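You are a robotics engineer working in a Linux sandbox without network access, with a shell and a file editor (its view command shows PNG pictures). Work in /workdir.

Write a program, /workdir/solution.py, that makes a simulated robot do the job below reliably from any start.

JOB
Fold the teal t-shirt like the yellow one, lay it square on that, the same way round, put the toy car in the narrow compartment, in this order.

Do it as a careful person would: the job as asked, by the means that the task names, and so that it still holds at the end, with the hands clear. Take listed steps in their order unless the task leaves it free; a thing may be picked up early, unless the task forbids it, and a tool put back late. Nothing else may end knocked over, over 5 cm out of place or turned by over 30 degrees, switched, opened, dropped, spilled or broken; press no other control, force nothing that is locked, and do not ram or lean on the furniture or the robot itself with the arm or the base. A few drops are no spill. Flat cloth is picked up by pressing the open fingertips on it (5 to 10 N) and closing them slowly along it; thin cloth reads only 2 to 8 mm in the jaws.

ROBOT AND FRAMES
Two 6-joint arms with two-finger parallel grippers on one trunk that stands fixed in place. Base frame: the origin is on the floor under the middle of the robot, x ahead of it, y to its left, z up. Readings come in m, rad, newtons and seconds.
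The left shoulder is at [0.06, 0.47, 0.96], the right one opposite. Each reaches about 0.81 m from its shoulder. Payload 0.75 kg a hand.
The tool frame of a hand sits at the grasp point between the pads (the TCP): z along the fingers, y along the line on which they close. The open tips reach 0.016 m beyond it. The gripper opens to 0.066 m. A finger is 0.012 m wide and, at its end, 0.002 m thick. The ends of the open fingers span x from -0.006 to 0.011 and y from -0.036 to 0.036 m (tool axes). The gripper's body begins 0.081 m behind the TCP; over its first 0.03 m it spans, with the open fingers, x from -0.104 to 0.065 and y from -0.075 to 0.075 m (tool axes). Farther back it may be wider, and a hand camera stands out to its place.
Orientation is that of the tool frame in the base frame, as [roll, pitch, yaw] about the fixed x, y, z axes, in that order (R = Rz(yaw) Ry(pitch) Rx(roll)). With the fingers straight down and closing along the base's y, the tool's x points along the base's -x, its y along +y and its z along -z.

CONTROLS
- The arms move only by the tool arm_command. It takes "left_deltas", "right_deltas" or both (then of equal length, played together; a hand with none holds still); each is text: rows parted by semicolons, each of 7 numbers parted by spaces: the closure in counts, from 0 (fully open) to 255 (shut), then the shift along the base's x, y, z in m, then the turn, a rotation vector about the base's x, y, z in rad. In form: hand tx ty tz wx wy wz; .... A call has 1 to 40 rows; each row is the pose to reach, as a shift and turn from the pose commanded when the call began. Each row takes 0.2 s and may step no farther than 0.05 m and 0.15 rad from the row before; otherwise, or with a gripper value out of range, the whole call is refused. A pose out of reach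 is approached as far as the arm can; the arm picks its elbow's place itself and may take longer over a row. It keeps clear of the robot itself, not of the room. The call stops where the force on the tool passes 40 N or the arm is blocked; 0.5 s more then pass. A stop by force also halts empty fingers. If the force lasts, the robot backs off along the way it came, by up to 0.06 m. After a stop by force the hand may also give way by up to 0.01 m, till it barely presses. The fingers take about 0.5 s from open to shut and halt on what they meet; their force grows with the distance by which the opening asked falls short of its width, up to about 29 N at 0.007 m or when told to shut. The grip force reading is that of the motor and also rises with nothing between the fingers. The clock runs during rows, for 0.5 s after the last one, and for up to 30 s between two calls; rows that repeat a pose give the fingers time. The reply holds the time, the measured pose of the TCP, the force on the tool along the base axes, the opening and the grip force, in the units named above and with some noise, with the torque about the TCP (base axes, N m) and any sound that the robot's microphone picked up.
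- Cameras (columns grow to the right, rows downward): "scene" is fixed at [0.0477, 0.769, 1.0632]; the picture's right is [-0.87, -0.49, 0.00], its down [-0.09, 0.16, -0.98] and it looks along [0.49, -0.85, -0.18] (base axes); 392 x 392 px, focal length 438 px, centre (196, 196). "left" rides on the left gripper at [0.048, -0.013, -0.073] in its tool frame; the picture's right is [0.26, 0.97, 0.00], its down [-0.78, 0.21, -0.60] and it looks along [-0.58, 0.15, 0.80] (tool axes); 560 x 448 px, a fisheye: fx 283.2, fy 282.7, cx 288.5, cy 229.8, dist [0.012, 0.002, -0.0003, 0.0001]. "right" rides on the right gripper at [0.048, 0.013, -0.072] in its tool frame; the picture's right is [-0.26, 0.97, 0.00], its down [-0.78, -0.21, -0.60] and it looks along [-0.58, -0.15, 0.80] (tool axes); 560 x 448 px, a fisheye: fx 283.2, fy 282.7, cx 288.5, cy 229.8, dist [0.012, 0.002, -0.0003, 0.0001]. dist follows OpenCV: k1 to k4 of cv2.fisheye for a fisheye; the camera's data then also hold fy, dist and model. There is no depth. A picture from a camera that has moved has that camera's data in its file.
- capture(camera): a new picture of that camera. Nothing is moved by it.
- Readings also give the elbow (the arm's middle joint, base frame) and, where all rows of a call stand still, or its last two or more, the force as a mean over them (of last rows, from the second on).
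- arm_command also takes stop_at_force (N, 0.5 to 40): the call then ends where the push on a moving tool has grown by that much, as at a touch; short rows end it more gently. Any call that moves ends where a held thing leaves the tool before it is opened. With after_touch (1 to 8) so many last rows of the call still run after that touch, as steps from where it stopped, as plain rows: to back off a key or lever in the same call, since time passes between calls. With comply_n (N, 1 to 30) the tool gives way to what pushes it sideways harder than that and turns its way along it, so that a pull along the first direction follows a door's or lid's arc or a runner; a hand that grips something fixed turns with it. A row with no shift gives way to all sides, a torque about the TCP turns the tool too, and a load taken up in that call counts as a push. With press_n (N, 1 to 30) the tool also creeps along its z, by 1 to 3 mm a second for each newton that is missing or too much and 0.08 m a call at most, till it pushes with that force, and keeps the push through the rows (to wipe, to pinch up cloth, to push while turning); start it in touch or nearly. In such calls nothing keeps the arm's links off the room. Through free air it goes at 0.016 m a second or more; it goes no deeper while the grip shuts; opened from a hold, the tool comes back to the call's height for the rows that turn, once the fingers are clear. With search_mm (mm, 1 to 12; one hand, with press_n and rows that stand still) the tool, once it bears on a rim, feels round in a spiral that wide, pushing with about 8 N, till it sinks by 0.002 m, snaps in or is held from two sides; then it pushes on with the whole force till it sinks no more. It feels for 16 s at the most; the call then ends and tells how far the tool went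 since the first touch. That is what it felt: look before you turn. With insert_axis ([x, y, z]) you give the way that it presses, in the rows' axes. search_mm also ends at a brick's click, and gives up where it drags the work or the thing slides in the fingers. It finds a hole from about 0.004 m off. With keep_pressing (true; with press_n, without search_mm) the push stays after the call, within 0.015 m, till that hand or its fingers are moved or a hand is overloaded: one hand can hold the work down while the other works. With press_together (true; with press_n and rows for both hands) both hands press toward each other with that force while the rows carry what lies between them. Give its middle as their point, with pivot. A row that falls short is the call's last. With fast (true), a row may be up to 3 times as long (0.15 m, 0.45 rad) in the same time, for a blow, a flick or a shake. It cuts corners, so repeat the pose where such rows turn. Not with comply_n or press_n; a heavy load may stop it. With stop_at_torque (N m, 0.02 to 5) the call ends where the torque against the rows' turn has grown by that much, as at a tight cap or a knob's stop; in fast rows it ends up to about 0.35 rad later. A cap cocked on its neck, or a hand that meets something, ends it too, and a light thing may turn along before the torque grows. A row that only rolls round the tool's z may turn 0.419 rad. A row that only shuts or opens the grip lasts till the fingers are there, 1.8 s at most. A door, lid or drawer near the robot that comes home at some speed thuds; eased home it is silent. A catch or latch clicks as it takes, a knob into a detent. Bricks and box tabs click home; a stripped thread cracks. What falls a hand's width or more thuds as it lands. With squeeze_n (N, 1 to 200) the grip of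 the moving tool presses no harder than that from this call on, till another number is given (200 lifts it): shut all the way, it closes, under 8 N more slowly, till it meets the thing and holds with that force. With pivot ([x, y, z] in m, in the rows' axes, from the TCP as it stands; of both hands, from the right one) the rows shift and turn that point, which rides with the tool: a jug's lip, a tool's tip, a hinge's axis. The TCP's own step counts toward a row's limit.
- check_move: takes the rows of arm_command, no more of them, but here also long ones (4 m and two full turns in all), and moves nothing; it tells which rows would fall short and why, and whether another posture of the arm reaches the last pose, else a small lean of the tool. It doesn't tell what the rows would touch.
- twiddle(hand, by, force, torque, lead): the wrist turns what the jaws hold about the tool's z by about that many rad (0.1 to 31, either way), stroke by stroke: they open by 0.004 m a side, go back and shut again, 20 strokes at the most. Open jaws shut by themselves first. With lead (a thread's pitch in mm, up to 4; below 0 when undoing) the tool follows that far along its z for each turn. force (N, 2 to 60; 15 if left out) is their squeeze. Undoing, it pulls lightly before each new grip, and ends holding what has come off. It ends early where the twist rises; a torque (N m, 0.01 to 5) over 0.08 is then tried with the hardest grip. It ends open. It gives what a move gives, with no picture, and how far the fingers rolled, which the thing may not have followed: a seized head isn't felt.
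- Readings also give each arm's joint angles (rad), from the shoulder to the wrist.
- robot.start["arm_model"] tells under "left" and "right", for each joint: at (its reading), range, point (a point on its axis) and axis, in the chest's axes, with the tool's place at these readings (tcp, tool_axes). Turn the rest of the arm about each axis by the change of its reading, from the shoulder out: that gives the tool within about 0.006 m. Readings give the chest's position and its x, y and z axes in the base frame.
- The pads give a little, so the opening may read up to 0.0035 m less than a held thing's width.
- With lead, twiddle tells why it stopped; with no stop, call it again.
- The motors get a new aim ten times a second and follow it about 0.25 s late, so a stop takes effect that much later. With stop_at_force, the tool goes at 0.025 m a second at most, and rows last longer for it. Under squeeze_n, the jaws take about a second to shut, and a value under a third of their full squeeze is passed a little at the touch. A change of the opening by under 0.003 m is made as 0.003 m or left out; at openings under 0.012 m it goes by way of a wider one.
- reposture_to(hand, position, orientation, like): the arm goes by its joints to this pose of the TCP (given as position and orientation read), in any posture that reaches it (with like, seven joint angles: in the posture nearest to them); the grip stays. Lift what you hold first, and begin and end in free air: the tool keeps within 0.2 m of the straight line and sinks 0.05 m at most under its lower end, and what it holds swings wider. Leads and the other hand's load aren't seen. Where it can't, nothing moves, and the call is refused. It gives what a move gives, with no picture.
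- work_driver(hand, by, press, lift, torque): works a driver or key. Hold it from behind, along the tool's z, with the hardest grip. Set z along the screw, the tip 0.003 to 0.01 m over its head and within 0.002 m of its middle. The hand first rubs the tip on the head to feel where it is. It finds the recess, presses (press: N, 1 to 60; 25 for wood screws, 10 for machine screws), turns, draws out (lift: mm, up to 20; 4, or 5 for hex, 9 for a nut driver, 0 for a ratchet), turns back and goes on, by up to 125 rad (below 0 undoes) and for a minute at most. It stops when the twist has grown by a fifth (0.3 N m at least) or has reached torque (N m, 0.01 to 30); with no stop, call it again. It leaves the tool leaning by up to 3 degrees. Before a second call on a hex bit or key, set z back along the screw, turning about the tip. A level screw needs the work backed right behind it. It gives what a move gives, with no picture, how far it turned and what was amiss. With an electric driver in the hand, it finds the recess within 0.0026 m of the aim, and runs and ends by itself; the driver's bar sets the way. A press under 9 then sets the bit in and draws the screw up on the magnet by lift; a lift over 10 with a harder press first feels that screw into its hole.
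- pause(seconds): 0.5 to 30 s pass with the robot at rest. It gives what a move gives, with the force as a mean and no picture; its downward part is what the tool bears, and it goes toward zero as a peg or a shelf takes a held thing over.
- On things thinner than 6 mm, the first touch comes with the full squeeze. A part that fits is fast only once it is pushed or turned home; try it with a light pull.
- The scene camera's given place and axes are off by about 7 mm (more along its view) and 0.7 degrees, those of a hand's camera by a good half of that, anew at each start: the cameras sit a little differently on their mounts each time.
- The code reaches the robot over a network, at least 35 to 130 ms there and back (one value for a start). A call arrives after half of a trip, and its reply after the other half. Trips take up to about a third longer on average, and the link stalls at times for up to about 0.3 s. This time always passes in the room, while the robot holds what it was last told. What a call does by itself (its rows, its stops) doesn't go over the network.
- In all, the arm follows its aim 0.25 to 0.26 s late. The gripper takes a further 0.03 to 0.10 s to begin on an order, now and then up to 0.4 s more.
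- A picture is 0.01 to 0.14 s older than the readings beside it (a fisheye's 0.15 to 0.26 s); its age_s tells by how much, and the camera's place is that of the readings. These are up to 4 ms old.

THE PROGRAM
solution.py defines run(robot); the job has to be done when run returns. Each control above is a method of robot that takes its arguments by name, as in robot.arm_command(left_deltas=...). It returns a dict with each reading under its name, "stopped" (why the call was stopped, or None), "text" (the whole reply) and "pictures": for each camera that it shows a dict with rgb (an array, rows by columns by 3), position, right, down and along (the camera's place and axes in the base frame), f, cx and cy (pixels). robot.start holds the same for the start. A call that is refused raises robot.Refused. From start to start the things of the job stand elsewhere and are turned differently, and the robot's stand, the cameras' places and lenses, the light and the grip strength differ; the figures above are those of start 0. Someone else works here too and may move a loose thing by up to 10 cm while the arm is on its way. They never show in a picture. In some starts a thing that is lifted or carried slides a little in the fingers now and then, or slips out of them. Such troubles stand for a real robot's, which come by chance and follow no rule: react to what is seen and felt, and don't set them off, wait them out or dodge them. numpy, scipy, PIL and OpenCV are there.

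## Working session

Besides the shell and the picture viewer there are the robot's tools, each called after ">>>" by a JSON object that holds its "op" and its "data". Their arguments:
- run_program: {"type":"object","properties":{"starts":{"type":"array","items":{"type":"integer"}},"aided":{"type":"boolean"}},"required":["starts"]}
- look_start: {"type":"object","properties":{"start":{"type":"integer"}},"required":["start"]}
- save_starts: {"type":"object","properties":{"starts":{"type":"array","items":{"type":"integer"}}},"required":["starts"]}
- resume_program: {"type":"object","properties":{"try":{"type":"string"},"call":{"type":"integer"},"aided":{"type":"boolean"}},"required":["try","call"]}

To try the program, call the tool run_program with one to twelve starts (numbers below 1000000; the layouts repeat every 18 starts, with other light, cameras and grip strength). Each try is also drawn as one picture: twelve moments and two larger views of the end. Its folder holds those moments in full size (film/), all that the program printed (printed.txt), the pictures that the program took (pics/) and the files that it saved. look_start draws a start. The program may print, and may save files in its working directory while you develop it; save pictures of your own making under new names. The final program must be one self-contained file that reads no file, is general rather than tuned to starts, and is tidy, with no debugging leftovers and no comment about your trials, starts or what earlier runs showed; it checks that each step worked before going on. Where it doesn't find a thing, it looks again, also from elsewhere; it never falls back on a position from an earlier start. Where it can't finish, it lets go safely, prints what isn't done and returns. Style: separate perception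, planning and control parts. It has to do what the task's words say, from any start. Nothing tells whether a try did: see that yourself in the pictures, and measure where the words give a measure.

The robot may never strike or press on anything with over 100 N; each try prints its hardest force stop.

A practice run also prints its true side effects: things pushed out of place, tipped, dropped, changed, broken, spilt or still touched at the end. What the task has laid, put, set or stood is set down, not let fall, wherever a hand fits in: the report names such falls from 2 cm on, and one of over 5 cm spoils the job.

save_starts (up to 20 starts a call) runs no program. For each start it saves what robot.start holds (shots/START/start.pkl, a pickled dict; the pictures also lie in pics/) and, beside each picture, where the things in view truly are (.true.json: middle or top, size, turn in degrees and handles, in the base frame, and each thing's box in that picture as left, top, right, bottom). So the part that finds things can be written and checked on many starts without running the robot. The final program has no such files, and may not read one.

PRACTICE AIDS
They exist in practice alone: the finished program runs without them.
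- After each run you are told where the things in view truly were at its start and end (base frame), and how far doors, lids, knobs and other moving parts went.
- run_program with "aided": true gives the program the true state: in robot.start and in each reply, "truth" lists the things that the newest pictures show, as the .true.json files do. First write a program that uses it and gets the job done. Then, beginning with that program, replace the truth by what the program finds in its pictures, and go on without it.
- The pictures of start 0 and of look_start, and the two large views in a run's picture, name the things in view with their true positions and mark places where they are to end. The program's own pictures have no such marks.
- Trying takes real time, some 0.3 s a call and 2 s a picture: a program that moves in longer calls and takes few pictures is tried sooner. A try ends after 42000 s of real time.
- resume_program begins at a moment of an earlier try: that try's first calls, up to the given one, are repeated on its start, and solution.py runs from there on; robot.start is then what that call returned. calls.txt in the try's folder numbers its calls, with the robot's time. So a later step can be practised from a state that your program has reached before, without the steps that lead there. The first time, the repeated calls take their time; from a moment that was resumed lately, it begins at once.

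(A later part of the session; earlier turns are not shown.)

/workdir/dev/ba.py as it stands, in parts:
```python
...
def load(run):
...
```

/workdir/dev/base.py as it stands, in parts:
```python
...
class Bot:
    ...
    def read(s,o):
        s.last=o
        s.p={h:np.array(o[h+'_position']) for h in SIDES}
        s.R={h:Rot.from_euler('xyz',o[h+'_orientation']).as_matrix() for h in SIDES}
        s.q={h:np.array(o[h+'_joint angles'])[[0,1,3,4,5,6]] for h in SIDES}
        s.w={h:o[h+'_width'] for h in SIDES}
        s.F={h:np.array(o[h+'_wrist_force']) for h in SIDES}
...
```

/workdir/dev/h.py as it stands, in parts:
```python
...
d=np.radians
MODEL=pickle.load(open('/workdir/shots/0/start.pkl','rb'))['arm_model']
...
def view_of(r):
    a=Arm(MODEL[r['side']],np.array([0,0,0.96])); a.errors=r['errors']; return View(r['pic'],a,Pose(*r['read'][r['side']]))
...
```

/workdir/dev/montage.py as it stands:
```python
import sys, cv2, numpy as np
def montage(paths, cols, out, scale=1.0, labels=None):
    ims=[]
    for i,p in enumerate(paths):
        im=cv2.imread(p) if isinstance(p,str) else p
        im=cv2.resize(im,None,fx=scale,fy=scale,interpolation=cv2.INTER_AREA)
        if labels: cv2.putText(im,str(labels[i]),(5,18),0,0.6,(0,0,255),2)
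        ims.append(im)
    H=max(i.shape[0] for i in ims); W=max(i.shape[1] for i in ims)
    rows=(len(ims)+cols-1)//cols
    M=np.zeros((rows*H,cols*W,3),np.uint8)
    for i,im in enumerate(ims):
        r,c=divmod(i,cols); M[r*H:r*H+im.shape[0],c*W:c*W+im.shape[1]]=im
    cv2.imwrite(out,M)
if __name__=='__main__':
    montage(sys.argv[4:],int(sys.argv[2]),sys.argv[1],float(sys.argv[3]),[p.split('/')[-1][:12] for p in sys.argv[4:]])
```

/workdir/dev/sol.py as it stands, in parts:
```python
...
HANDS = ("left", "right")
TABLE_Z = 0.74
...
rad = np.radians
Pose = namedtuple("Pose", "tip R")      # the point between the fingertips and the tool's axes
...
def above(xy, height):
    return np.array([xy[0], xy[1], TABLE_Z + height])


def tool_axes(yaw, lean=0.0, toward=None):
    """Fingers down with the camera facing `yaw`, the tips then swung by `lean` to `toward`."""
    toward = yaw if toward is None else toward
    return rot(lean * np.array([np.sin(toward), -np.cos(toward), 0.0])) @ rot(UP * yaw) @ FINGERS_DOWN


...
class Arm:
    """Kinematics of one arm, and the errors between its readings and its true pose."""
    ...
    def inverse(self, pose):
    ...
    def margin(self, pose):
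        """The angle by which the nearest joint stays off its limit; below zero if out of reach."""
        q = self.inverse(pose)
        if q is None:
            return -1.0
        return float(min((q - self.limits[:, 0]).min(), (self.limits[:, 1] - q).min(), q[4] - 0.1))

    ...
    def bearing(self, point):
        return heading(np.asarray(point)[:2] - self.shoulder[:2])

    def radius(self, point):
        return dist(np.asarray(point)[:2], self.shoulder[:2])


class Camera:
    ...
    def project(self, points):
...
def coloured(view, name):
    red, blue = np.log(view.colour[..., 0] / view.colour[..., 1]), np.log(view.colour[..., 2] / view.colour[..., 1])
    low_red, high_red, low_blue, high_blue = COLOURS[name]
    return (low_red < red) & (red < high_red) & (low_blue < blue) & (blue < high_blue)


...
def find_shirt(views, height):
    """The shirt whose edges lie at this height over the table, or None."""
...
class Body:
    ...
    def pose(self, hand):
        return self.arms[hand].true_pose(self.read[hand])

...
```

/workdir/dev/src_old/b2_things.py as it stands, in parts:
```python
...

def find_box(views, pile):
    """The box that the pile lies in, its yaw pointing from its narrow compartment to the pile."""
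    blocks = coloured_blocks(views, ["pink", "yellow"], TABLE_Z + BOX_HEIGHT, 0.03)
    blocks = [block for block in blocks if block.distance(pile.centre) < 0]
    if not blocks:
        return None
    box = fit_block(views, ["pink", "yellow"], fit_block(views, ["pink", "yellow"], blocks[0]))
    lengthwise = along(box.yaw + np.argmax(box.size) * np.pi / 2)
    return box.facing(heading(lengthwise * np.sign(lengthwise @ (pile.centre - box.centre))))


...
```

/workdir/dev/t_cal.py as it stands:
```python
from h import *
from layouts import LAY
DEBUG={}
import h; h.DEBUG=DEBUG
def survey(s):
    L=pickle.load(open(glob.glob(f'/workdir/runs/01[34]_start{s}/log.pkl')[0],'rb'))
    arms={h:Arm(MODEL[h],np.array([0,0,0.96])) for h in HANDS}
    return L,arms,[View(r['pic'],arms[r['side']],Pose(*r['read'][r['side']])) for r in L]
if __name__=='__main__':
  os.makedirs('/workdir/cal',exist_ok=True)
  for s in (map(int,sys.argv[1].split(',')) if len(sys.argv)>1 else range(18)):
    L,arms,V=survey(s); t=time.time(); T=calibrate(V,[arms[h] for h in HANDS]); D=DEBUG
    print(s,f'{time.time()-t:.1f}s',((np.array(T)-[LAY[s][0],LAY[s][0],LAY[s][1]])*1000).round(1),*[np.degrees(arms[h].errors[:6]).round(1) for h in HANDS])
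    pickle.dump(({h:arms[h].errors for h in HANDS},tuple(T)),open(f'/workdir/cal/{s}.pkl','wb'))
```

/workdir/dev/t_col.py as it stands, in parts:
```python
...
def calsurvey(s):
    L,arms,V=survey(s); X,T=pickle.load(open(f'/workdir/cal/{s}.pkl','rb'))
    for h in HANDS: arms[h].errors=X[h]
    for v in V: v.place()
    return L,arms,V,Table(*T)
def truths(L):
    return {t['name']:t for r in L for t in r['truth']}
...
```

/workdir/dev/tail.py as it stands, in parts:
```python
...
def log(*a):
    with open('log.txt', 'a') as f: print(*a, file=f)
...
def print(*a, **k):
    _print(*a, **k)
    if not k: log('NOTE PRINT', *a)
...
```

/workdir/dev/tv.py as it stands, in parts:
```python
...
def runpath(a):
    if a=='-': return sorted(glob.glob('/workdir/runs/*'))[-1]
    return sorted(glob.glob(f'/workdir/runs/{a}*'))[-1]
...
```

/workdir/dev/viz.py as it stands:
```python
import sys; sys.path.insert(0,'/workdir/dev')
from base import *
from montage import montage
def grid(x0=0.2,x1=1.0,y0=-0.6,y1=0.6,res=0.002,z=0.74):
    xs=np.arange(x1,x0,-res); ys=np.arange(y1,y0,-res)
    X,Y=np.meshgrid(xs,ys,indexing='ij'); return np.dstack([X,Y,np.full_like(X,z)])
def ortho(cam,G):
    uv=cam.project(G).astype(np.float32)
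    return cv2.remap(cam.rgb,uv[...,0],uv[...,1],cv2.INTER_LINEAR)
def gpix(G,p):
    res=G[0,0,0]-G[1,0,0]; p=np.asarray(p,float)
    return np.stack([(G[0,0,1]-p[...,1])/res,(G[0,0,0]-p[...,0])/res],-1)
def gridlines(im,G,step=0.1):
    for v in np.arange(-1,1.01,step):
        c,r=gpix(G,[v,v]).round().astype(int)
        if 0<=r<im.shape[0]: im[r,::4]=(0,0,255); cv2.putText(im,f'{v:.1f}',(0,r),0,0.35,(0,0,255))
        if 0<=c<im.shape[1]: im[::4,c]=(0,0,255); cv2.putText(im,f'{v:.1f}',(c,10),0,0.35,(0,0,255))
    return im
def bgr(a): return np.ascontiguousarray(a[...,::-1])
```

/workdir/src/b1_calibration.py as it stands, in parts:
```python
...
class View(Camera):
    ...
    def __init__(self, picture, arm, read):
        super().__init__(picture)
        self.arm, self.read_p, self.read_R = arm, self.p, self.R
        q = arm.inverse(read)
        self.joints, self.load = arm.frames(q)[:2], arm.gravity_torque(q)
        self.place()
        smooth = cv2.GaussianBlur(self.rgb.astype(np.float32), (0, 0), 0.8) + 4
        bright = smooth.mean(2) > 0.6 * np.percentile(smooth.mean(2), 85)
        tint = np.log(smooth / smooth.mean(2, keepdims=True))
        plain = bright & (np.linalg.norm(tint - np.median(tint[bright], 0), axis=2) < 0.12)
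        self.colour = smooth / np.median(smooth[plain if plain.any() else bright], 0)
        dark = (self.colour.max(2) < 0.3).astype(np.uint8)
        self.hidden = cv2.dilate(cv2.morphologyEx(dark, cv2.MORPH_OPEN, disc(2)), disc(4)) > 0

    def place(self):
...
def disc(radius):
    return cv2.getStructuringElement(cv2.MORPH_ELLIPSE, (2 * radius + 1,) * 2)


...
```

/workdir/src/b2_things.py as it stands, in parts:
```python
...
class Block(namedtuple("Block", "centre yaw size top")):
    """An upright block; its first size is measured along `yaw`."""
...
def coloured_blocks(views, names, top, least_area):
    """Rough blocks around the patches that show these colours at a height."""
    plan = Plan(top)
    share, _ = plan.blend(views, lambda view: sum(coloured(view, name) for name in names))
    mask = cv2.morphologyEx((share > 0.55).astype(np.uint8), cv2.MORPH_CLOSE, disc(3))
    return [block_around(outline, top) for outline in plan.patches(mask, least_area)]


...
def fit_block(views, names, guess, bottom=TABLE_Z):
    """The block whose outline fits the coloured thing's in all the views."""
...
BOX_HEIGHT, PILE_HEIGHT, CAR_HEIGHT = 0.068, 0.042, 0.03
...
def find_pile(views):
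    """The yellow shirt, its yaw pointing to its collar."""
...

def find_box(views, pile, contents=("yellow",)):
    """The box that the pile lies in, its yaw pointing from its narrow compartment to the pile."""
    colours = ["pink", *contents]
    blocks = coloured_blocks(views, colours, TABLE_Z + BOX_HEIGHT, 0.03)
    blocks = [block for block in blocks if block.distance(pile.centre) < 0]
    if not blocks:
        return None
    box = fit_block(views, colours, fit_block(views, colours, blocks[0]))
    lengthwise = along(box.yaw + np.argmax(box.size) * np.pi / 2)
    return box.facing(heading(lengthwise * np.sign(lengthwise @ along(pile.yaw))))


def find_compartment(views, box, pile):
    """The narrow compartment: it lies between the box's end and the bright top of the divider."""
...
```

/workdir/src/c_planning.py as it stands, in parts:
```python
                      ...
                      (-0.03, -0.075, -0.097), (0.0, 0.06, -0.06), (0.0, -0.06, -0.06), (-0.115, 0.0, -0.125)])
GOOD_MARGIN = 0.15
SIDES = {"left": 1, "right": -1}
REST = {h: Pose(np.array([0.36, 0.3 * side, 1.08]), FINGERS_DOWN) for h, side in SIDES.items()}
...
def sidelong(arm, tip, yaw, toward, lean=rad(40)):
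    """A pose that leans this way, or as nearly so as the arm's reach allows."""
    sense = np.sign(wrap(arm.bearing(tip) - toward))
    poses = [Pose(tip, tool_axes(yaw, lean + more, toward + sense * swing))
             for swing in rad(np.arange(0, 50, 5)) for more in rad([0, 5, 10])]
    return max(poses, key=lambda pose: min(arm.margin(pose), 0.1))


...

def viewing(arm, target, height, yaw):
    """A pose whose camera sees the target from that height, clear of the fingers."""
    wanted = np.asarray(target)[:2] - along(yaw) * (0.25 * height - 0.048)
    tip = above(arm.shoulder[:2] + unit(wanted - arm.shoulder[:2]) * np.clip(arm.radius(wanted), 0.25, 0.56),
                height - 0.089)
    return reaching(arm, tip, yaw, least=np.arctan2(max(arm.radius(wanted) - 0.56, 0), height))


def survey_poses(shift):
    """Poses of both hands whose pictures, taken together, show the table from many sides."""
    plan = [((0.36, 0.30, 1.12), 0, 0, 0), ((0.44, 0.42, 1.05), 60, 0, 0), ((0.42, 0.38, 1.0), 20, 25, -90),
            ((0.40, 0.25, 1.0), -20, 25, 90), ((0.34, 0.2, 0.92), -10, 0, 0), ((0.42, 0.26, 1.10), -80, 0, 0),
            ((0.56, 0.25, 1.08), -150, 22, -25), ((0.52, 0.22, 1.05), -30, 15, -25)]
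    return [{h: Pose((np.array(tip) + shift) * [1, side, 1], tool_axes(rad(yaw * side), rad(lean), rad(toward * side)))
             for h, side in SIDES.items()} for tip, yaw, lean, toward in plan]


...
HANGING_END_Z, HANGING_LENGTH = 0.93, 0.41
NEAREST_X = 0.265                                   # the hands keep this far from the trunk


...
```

View /workdir/dev/t.png

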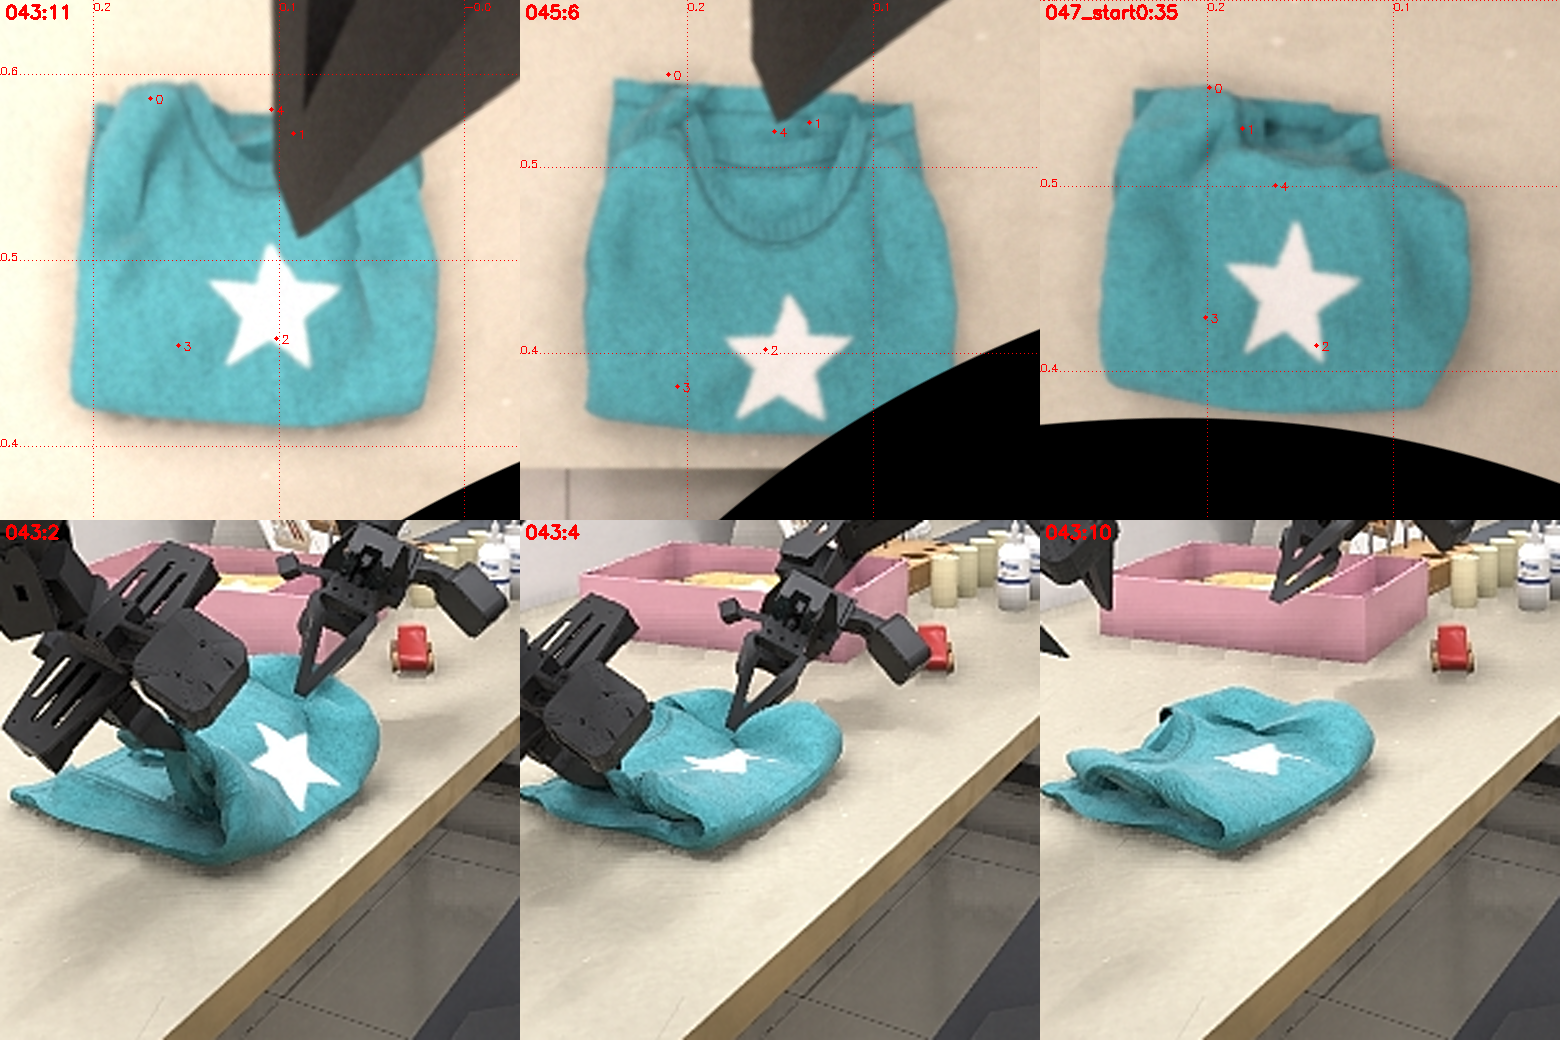

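```bash
cd /workdir; grep -A22 "folded_edge" runs/047_start3/log.txt | cut -c1-200 | head -32; grep -A12 "folded_edge" runs/047_start0/log.txt | cut -c1-200; grep "shot 2[34]" runs/047_start3/log.txt
```

```text
NOTE folded_edge [72 76 79 81 84 85 87 86 87 89 88 89 88 86 85 85]
  #87 t=161.4 (646s) pinch left tip=[0.5649 0.2135 0.7621] e=[-1.6  1.1 -2.9] eR=[-0.1  0.5  0.4] w=0.0234 m=0.23 F=[4.2, -1.5, 4.8]
  #87 t=161.4 (646s) pinch right tip=[ 0.4663 -0.0397  0.7601] e=[-1.8 -0.4 -5.3] eR=[-0.6  0.3  0.4] w=0.0234 m=0.22 F=[3.7, 4.5, 3.8]
  #88 t=162.8 (657s) pinch left tip=[0.5663 0.2129 0.7419] e=[1.2 0.  4.2] eR=[-0.3 -0.1  0.3] w=0.0234 m=0.19 F=[1.5, -0.7, 9.1]
  #88 t=162.8 (657s) pinch right tip=[ 0.4681 -0.0389  0.7443] e=[0.8 2.8 4.5] eR=[ 0.2 -0.5  0.4] w=0.0234 m=0.19 F=[9.8, 12.2, 13.2]
  #89 t=165.1 (682s) _logged_set left tip=[0.5666 0.2113 0.7419] e=[ 1.5 -1.6  4.2] eR=[-0.4 -0.4  0.5] w=0.0027 m=0.19 F=[-14.5, 5.7, 10.0]
  #89 t=165.1 (682s) _logged_set right tip=[ 0.4694 -0.0386  0.744 ] e=[2.1 3.1 4.2] eR=[ 0.5 -0.7  0.3] w=0.0 m=0.19 F=[-5.6, -4.1, 11.6]
NOTE SHUT {'left': (0.0027, [0.567, 0.211, 0.742]), 'right': (0.0, [0.469, -0.039, 0.744])}
  #90 t=166.1 (696s) _logged_set right tip=[ 0.4713 -0.0405  0.7443] e=[4.  1.2 4.5] eR=[ 0.4 -0.9  0. ] w=0.0225 m=0.19 F=[10.0, 10.1, 11.0]
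  #91 t=167.3 (712s) release right tip=[ 0.4683 -0.0448  0.7836] e=[ 1.  -3.1 -6.2] eR=[-0.5  0.1 -0.2] w=0.0231 m=0.23 F=[-2.5, -2.6, -7.0]
  #92 t=168.7 (729s) pinch right tip=[ 0.4634 -0.0377  0.7608] e=[-2.  -1.4 -4.7] eR=[-0.4  0.1  0.1] w=0.0231 m=0.22 F=[3.6, 3.5, 3.9]
  #93 t=170.1 (745s) pinch right tip=[ 0.4651 -0.0356  0.7444] e=[0.4 2.1 5.2] eR=[ 0.3 -0.6  0.1] w=0.0231 m=0.18 F=[-6.6, -7.7, 12.5]
  #94 t=172.1 (768s) _logged_set right tip=[ 0.4659 -0.0347  0.7445] e=[1.2 3.1 5.4] eR=[ 0.4 -0.6  0. ] w=0.0009 m=0.18 F=[3.5, 7.4, 12.8]
NOTE SHUT {'right': (0.0009, [0.466, -0.035, 0.745])}
NOTE STOP 174.3 stopped in row 5 (right hand): the held thing left the tool; the commanded pose is now the measured one
  #95 t=174.3 (785s) fold_side left tip=[0.5427 0.2154 0.7808] e=[0. 0. 0.] eR=[0. 0. 0.] w=0.0024 m=0.22 F=[-8.6, 3.4, -1.0]
  #95 t=174.3 (785s) fold_side right tip=[ 0.4557 -0.0343  0.7577] e=[0. 0. 0.] eR=[0. 0. 0.] w=0.0 m=0.16 F=[3.1, 3.5, -0.3]
NOTE PRINT Trouble in fold_side: the right hand lost its hold
  #96 t=175.3 (791s) _logged_set right tip=[ 0.4556 -0.0342  0.7577] e=[-0.   0.1 -0. ] eR=[0.1 0.1 0. ] w=0.0399 m=0.16 F=[-1.6, -1.6, 0.8]
  #97 t=176.9 (799s) release right tip=[ 0.4607 -0.0306  0.867 ] e=[5.  3.7 9.3] eR=[ 1.  -0.8 -0.2] w=0.0399 m=0.19 F=[-0.8, -0.9, -7.0]
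NOTE STOP 183.6 left hand out of reach, approached as far as the arm can: row 30 (row 30: the arm is stretched; short by 0.011 m and 0.07 rad)
  #99 t=187.6 (878s) <lambda> left tip=[0.3469 0.1885 0.7754] e=[-1.4 -1.2  5.4] eR=[-0.4 -0.8 -0.6] w=0.0024 m=0.25 F=[2.3, -1.1, 4.9]
  #100 t=189.2 (893s) _logged_set left tip=[0.3451 0.1896 0.7732] e=[-3.2 -0.1  3.2] eR=[-0.5 -0.7 -0.6] w=0.0405 m=0.68 F=[2.7, -2.4, 2.8]
--
NOTE folded_edge [0 0 0 0 0 0 0 0 0 0 0 0 0 0 0 0]
NOTE STEP spread after call 109 t=200.6 real=912
NOTE PRINT halted
NOTE folded_edge [64 69 72 74 76 78 79 80 81 82 83 82 82 82 82 80]
  #96 t=174.2 (669s) pinch left tip=[0.6248 0.2106 0.7613] e=[-0.7  2.  -5.2] eR=[0.1 0.5 0.2] w=0.0232 m=0.19 F=[6.6, -3.3, 3.8]
  #96 t=174.2 (669s) pinch right tip=[ 0.5286 -0.0613  0.76  ] e=[-2.2 -2.3 -6.5] eR=[-0.5  0.4 -0.1] w=0.0234 m=0.20 F=[-0.4, 0.7, 4.0]
  #97 t=175.3 (676s) pinch left tip=[0.6231 0.2085 0.741 ] e=[0.9 0.1 1. ] eR=[-0.1 -0.1  0. ] w=0.0232 m=0.16 F=[7.1, -2.6, 7.3]
  #97 t=175.3 (676s) pinch right tip=[ 0.5308 -0.0592  0.7438] e=[1.2 0.5 2.7] eR=[ 0.3 -0.3 -0.3] w=0.0234 m=0.16 F=[3.0, 2.7, 9.8]
  #98 t=182.1 (751s) _logged_set left tip=[0.6221 0.2064 0.7408] e=[-0.1 -2.   0.8] eR=[-0.1 -0.1 -0.1] w=0.0021 m=0.16 F=[-11.9, 5.1, 7.4]
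  #98 t=182.1 (751s) _logged_set right tip=[ 0.5317 -0.0585  0.744 ] e=[2.1 1.2 2.9] eR=[ 0.4 -0.6 -0.1] w=0.0027 m=0.16 F=[-14.7, -11.9, 8.5]
NOTE SHUT {'left': (0.0021, [0.622, 0.206, 0.741]), 'right': (0.0027, [0.532, -0.059, 0.744])}
  #99 t=186.7 (789s) fold_side left tip=[0.3882 0.2186 0.7624] e=[ 1.   1.4 -1.4] eR=[ 0.3 -0.1  0.3] w=0.0019 m=0.22 F=[0.8, 0.0, 4.1]
  #99 t=186.7 (789s) fold_side right tip=[ 0.4465 -0.0562  0.7508] e=[-3.7 -1.5 -7.2] eR=[-0.4  0.6 -0.3] w=0.0023 m=0.16 F=[18.0, 18.5, -5.6]
  #100 t=187.6 (797s) _logged_set left tip=[0.3873 0.2192 0.761 ] e=[ 0.2  1.9 -2.8] eR=[0.3 0.1 0.3] w=0.0249 m=0.56 F=[2.4, -0.2, 4.1]
  #100 t=187.6 (797s) _logged_set right tip=[ 0.4466 -0.0563  0.7509] e=[-3.7 -1.5 -7.1] eR=[-0.3  0.6 -0.3] w=0.0253 m=0.21 F=[11.9, 10.9, -5.1]
  #101 t=189.0 (805s) release left tip=[0.3868 0.2179 0.8579] e=[-0.4  0.6 -5.9] eR=[0.5 0.6 0.2] w=0.0249 m=0.59 F=[-1.9, 0.5, -8.1]
  shot 23 left [[0.476, -0.078, 0.742], [0.335, -0.041, 0.748], [0.392, 0.228, 0.752], [0.584, 0.206, 0.742]] [0.377, 0.307, 0.742] 0.77
  shot 24 left [[0.476, -0.078, 0.742], [0.335, -0.041, 0.748], [0.392, 0.228, 0.752], [0.584, 0.206, 0.742]] [0.377, 0.307, 0.742] 0.77
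```

```bash
cd /workdir/dev; cat > ov.py <<'EOF'
"""ov.py RUN ids level : raw views with masks, and the outline found"""
from tv import *
L=pickle.load(open(runpath(sys.argv[1])+'/log.pkl','rb')); V=[view_of(L[int(i)]) for i in sys.argv[2].split(',')]; lev=float(sys.argv[3])
sh=find_shirt(V,lev); ims=[]
for v in V:
    im=bgr(v.rgb).copy(); 
    for m,col in ((v.hidden,(0,0,255)),(coloured(v,'teal'),(0,255,255))):
        cv2.drawContours(im,cv2.findContours(m.astype(np.uint8),cv2.RETR_LIST,cv2.CHAIN_APPROX_NONE)[0],-1,col,1)
    cv2.polylines(im,[np.int32(v.project(np.c_[sh.outline,np.full(len(sh.outline),TABLE_Z+lev)]))],True,(255,0,255),1); ims.append(im)
montage(ims,min(len(ims),3),'/workdir/dev/t.png',1,sys.argv[2].split(','))
EOF
python3 ov.py 047_start3 23,24 0.004; cp t.png u.png;  python3 ov.py 047_start0 23,24,25 0.004; python3 -c "
import cv2,numpy as np
a,b=cv2.imread('u.png'),cv2.imread('t.png'); c=np.zeros((a.shape[0]*2,b.shape[1],3),np.uint8); c[:a.shape[0],:a.shape[1]]=a; c[a.shape[0]:]=b; cv2.imwrite('t.png',c)"
```

```text
(no output)
```

View /workdir/dev/t.png

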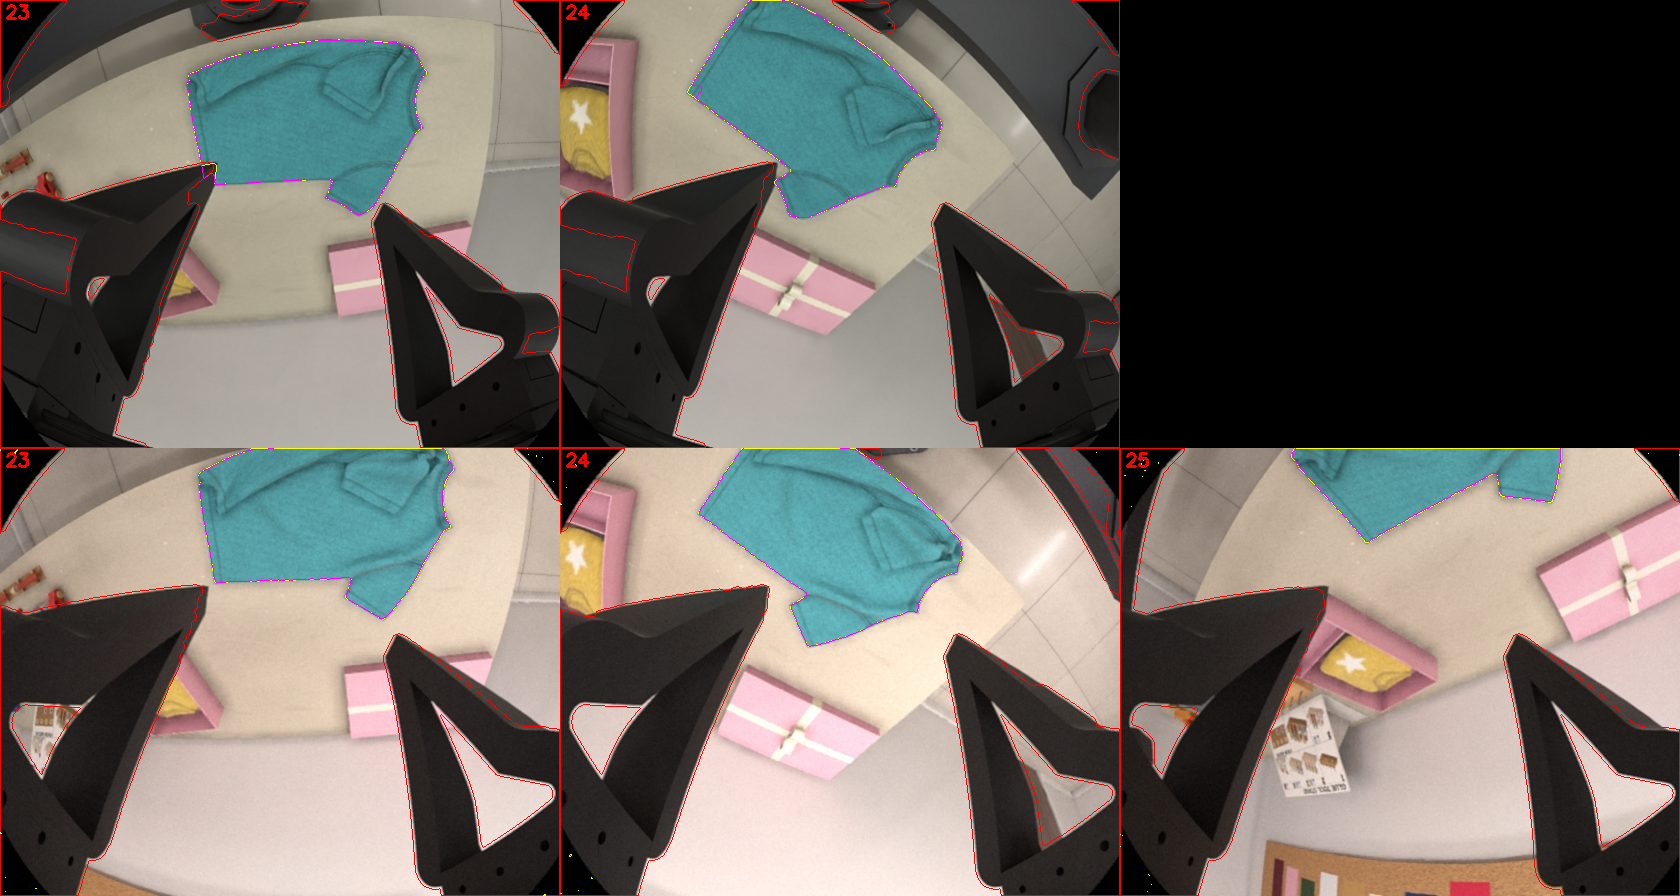

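```bash
cd /workdir; python3 - <<'EOF'
p='/workdir/src/b1_calibration.py'; s=open(p).read()
s=s.replace('''        dark = (self.colour.max(2) < 0.3).astype(np.uint8)
        self.hidden = cv2.dilate(cv2.morphologyEx(dark, cv2.MORPH_OPEN, disc(2)), disc(4)) > 0
''','''        light = self.colour.max(2)
        black = cv2.morphologyEx((light < 0.3).astype(np.uint8), cv2.MORPH_OPEN, disc(2))
        dim = cv2.morphologyEx(((light < 0.52) & (self.colour.min(2) > 0.75 * light)).astype(np.uint8),
                               cv2.MORPH_OPEN, disc(1))
        self.hidden = cv2.dilate(ndimage.binary_propagation(black, mask=black | dim).astype(np.uint8), disc(4)) > 0
''')
open(p,'w').write(s)
p='/workdir/src/c_planning.py'; s=open(p).read()
a=s.index('def viewing('); b=s.index('def survey_poses')
s=s[:a]+'''def viewing(arm, target, height, yaw):
    """A pose whose camera sees the target from that height, clear of the fingers."""
    poses = []
    for lean in rad(sorted(range(-20, 50, 2), key=abs)):
        R = tool_axes(yaw, lean, arm.bearing(target))
        sight = R @ CLEAR_SIGHT
        poses.append(Pose(above(target, 0.0) + sight * height / sight[2] - R @ CAMERA_PLACE, R))
    return max(poses, key=lambda pose: min(arm.margin(pose), GOOD_MARGIN, arm.radius(pose.tip) - 0.1,
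                                           GOOD_MARGIN + pose.tip[0] - NEAREST_X))


'''+s[b:]
s=s.replace('''GOOD_MARGIN = 0.15
''','''CAMERA_PLACE, CLEAR_SIGHT = np.array([0.048, 0.0, -0.089]), np.array([-0.22, 0.0, 1.0])     # in the tool's axes
GOOD_MARGIN = 0.15
NEAREST_X = 0.265       # the hands keep this far from the trunk
''').replace("NEAREST_X = 0.265                                   # the hands keep this far from the trunk\n","")
open(p,'w').write(s)
EOF
cd dev; python3 ov.py 047_start3 23,24 0.004; python3 - <<'EOF'
from h import *
A={h:Arm(MODEL[h],np.array([0,0,0.96])) for h in HANDS}
print(np.degrees(A['left'].limits).round().T, np.degrees(A['right'].limits).round().T)
for h,side in SIDES.items():
  for y0 in (0,180):
    print(h,y0)
    for x,z,r in ((0.45,0.0,0),(0.28,0.025,0),(0.27,0.07,90),(0.38,0.08,135),(0.48,0.03,150),(0.48,0.03,180)):
        P=sidelong(A[h],above((x,0.14+side*0.07),z),d(y0+side*r),-side*np.pi/2); print('  ',x,z,r,np.degrees(A[h].inverse(P)).round(),round(A[h].margin(P),2))
for t in ((0.485,0.13),(0.4,0.1),(0.6,0.3),(0.45,0.42),(0.55,0.13)):
    for hh in (0.45,0.36):
        P=viewing(A['left'],np.array(t),hh,d(-25)); print(t,hh,P.tip.round(3),np.degrees(np.arccos(-P.R[2,2])).round(),round(A['left'].margin(P),2))
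for t in ((0.72,-0.3),(0.42,-0.2),(0.3,-0.45),(0.3,-0.26)):
        P=viewing(A['right'],np.array(t),0.4,d(25)); print(t,P.tip.round(3),np.degrees(np.arccos(-P.R[2,2])).round(),round(A['right'].margin(P),2))
EOF
```

```text
[[-175. -104.   17. -175. -105. -175.]
 [ 175.   70.  178.  175.  126.  175.]] [[-175. -104.   17. -175. -105. -175.]
 [ 175.   70.  178.  175.  126.  175.]]
left 0
   0.45 0.0 0 [ 17.  40. 106.  66.  42. -36.] 0.53
   0.28 0.025 0 [ 29.  21. 142.  98.  35. -64.] 0.5
   0.27 0.07 90 [ 30.  10. 144.  85.  34.  43.] 0.49
   0.38 0.08 135 [ 21.  20. 122.  64.  42. 104.] 0.63
   0.48 0.03 150 [ 16.  39.  99.  58.  47. 123.] 0.54
   0.48 0.03 180 [ 16.  39.  99.  58.  47. 153.] 0.38
left 180
   0.45 0.0 0 [ 17.  40. 106.  66.  42. 144.] 0.53
   0.28 0.025 0 [ 29.  21. 142.  98.  35. 116.] 0.5
   0.27 0.07 90 [  30.   10.  144.   85.   34. -137.] 0.49
   0.38 0.08 135 [ 21.  20. 122.  64.  42. -76.] 0.63
   0.48 0.03 150 [ 16.  39.  99.  58.  47. -57.] 0.54
   0.48 0.03 180 [ 16.  39.  99.  58.  47. -27.] 0.54
right 0
   0.45 0.0 0 [46. 63. 55. 44. 40. 17.] 0.13
   0.28 0.025 0 [61. 42. 93. 65. 20.  3.] 0.25
   0.27 0.07 90 [ 62.  36.  94.  54.  22. 106.] 0.28
   0.38 0.08 135 [ 51.  44.  75.  44.  35. 156.] 0.34
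   0.48 0.03 150 [ 43.  64.  49.  48.  44. 164.] 0.11
   0.48 0.03 180 [  43.   64.   49.   48.   44. -166.] 0.11
right 180
   0.45 0.0 0 [  46.   63.   55.   44.   40. -163.] 0.13
   0.28 0.025 0 [ 60.  42.  96.  88.  20. 160.] 0.26
   0.27 0.07 90 [ 62.  36.  94.  54.  22. -74.] 0.28
   0.38 0.08 135 [ 51.  44.  75.  44.  35. -24.] 0.45
   0.48 0.03 150 [ 43.  64.  49.  48.  44. -16.] 0.11
   0.48 0.03 180 [43. 64. 49. 48. 44. 14.] 0.11
(0.485, 0.13) 0.45 [0.428 0.16  1.103] 2.0 0.21
(0.485, 0.13) 0.36 [0.457 0.143 1.011] 0.0 0.45
(0.4, 0.1) 0.45 [0.354 0.122 1.101] 0.0 0.27
(0.4, 0.1) 0.36 [0.372 0.113 1.011] 0.0 0.58
(0.6, 0.3) 0.45 [0.528 0.33  1.105] 4.0 0.24
(0.6, 0.3) 0.36 [0.572 0.313 1.011] 0.0 0.22
(0.45, 0.42) 0.45 [0.404 0.442 1.101] 0.0 0.44
(0.45, 0.42) 0.36 [0.422 0.433 1.011] 0.0 0.74
(0.55, 0.13) 0.45 [0.457 0.183 1.108] 8.0 0.36
(0.55, 0.13) 0.36 [0.505 0.155 1.015] 4.0 0.28
(0.72, -0.3) [ 0.597 -0.341  1.065] 14.0 0.35
(0.42, -0.2) [ 0.384 -0.217  1.051] 0.0 0.55
(0.3, -0.45) [ 0.318 -0.462  1.045] 10.0 0.48
(0.3, -0.26) [ 0.272 -0.27   1.049] 2.0 0.6
```

View /workdir/dev/t.png

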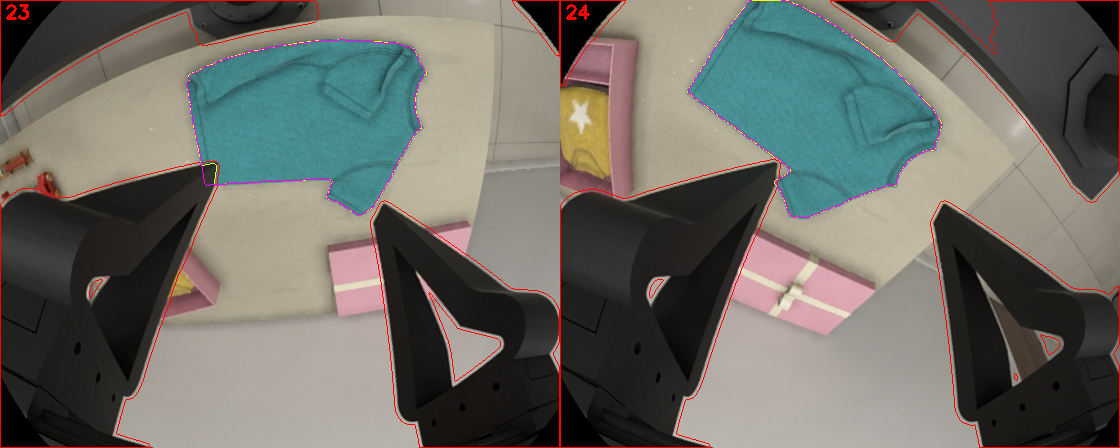

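```bash
cd /workdir; python3 - <<'EOF'
p='/workdir/src/b2_things.py'; s=open(p).read()
s=s.replace('''def find_box(views, pile, contents=("yellow",)):''','''def find_box(views, pile):''')
s=s.replace('''    colours = ["pink", *contents]
    blocks = coloured_blocks(views, colours, TABLE_Z + BOX_HEIGHT, 0.03)
''','''    blocks = coloured_blocks(views, ["pink", "yellow", "teal"], TABLE_Z + BOX_HEIGHT, 0.03)
''')
s=s.replace("box = fit_block(views, colours, fit_block(views, colours, blocks[0]))",'box = fit_block(views, ["pink"], fit_block(views, ["pink"], blocks[0]))')
open(p,'w').write(s)
EOF
cd dev; python3 - <<'EOF'
from t_col import *
from tv import runpath
for s in range(18):
    L,arms,V,T=calsurvey(s); tr=truths(L); pile=find_pile(V); b=find_box(V,pile); t=tr['pink gift box']; c=find_compartment(V,b,pile)
    print(s,((b.centre-t['centre'][:2])*1000).round(),round(np.degrees(b.yaw)-t['yaw']-90,1),b.size.round(3),c.size.round(3),((pile.centre-tr['folded yellow t-shirt']['centre'][:2])*1000).round(), pile.size.round(3))
L=pickle.load(open(runpath('047_start0')+'/log.pkl','rb'))
for ids in ((37,38),(39,40),(41,42),(41,42,43)):
    V=[view_of(L[i]) for i in ids]; t=[t for t in L[ids[0]]['truth'] if 'gift box' in t['name']][0]; pile=Block(np.array(t['centre'][:2]),d(t['yaw']+90),(0.2,0.18),0.785); b=find_box(V,pile)
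    print(ids,((b.centre-t['centre'][:2])*1000).round(),round(np.degrees(b.yaw)-t['yaw']-90,1),b.size.round(3))
EOF
```

```text
0 [ 4. -1.] -0.2 [0.312 0.214] [0.057 0.208] [-5. -1.] [0.176 0.162]
1 [-1. -2.] 0.4 [0.306 0.209] [0.057 0.203] [-9. -3.] [0.174 0.161]
2 [ 1. -2.] -0.1 [0.311 0.216] [0.056 0.21 ] [-5. -4.] [0.18  0.162]
3 [ 1. -1.] -0.4 [0.31  0.216] [0.06 0.21] [-6. -3.] [0.177 0.163]
4 [1. 0.] 0.1 [0.309 0.214] [0.057 0.208] [-7. -1.] [0.174 0.162]
5 [2. 5.] 0.8 [0.313 0.213] [0.036 0.207] [-2. -0.] [0.181 0.16 ]
6 [-2.  2.] 0.5 [0.311 0.214] [0.059 0.208] [-8.  3.] [0.179 0.162]
7 [-3. -2.] -0.4 [0.308 0.215] [0.059 0.209] [-12.   0.] [0.175 0.16 ]
8 [ 0. -0.] -0.1 [0.307 0.214] [0.057 0.208] [-7. -1.] [0.178 0.161]
9 [-1. -2.] 0.2 [0.309 0.214] [0.059 0.208] [-6. -4.] [0.176 0.163]
10 [ 1. -3.] 0.0 [0.31  0.216] [0.059 0.21 ] [-8. -7.] [0.176 0.16 ]
11 [-1. -2.] 0.8 [0.308 0.212] [0.056 0.206] [-11.  -1.] [0.174 0.156]
12 [-2. -2.] 0.6 [0.31  0.213] [0.057 0.207] [-10.  -5.] [0.178 0.161]
13 [-2.  0.] 0.3 [0.305 0.209] [0.048 0.203] [-7.  2.] [0.178 0.16 ]
14 [-7. -5.] -0.1 [0.3   0.207] [0.053 0.201] [-11.  -3.] [0.177 0.161]
15 [1. 0.] -0.5 [0.311 0.215] [0.059 0.209] [-7. -1.] [0.175 0.16 ]
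16 [-3.  1.] -0.1 [0.309 0.21 ] [0.058 0.204] [-8.  0.] [0.18  0.155]
17 [-4. -5.] -0.4 [0.309 0.215] [0.059 0.209] [-11.  -5.] [0.175 0.162]
(37, 38) [ 1. -1.] -0.3 [0.305 0.213]
(39, 40) [-1.  1.] 0.2 [0.309 0.212]
(41, 42) [-1.  0.] 0.3 [0.309 0.212]
(41, 42, 43) [-1.  0.] 0.4 [0.309 0.212]
```

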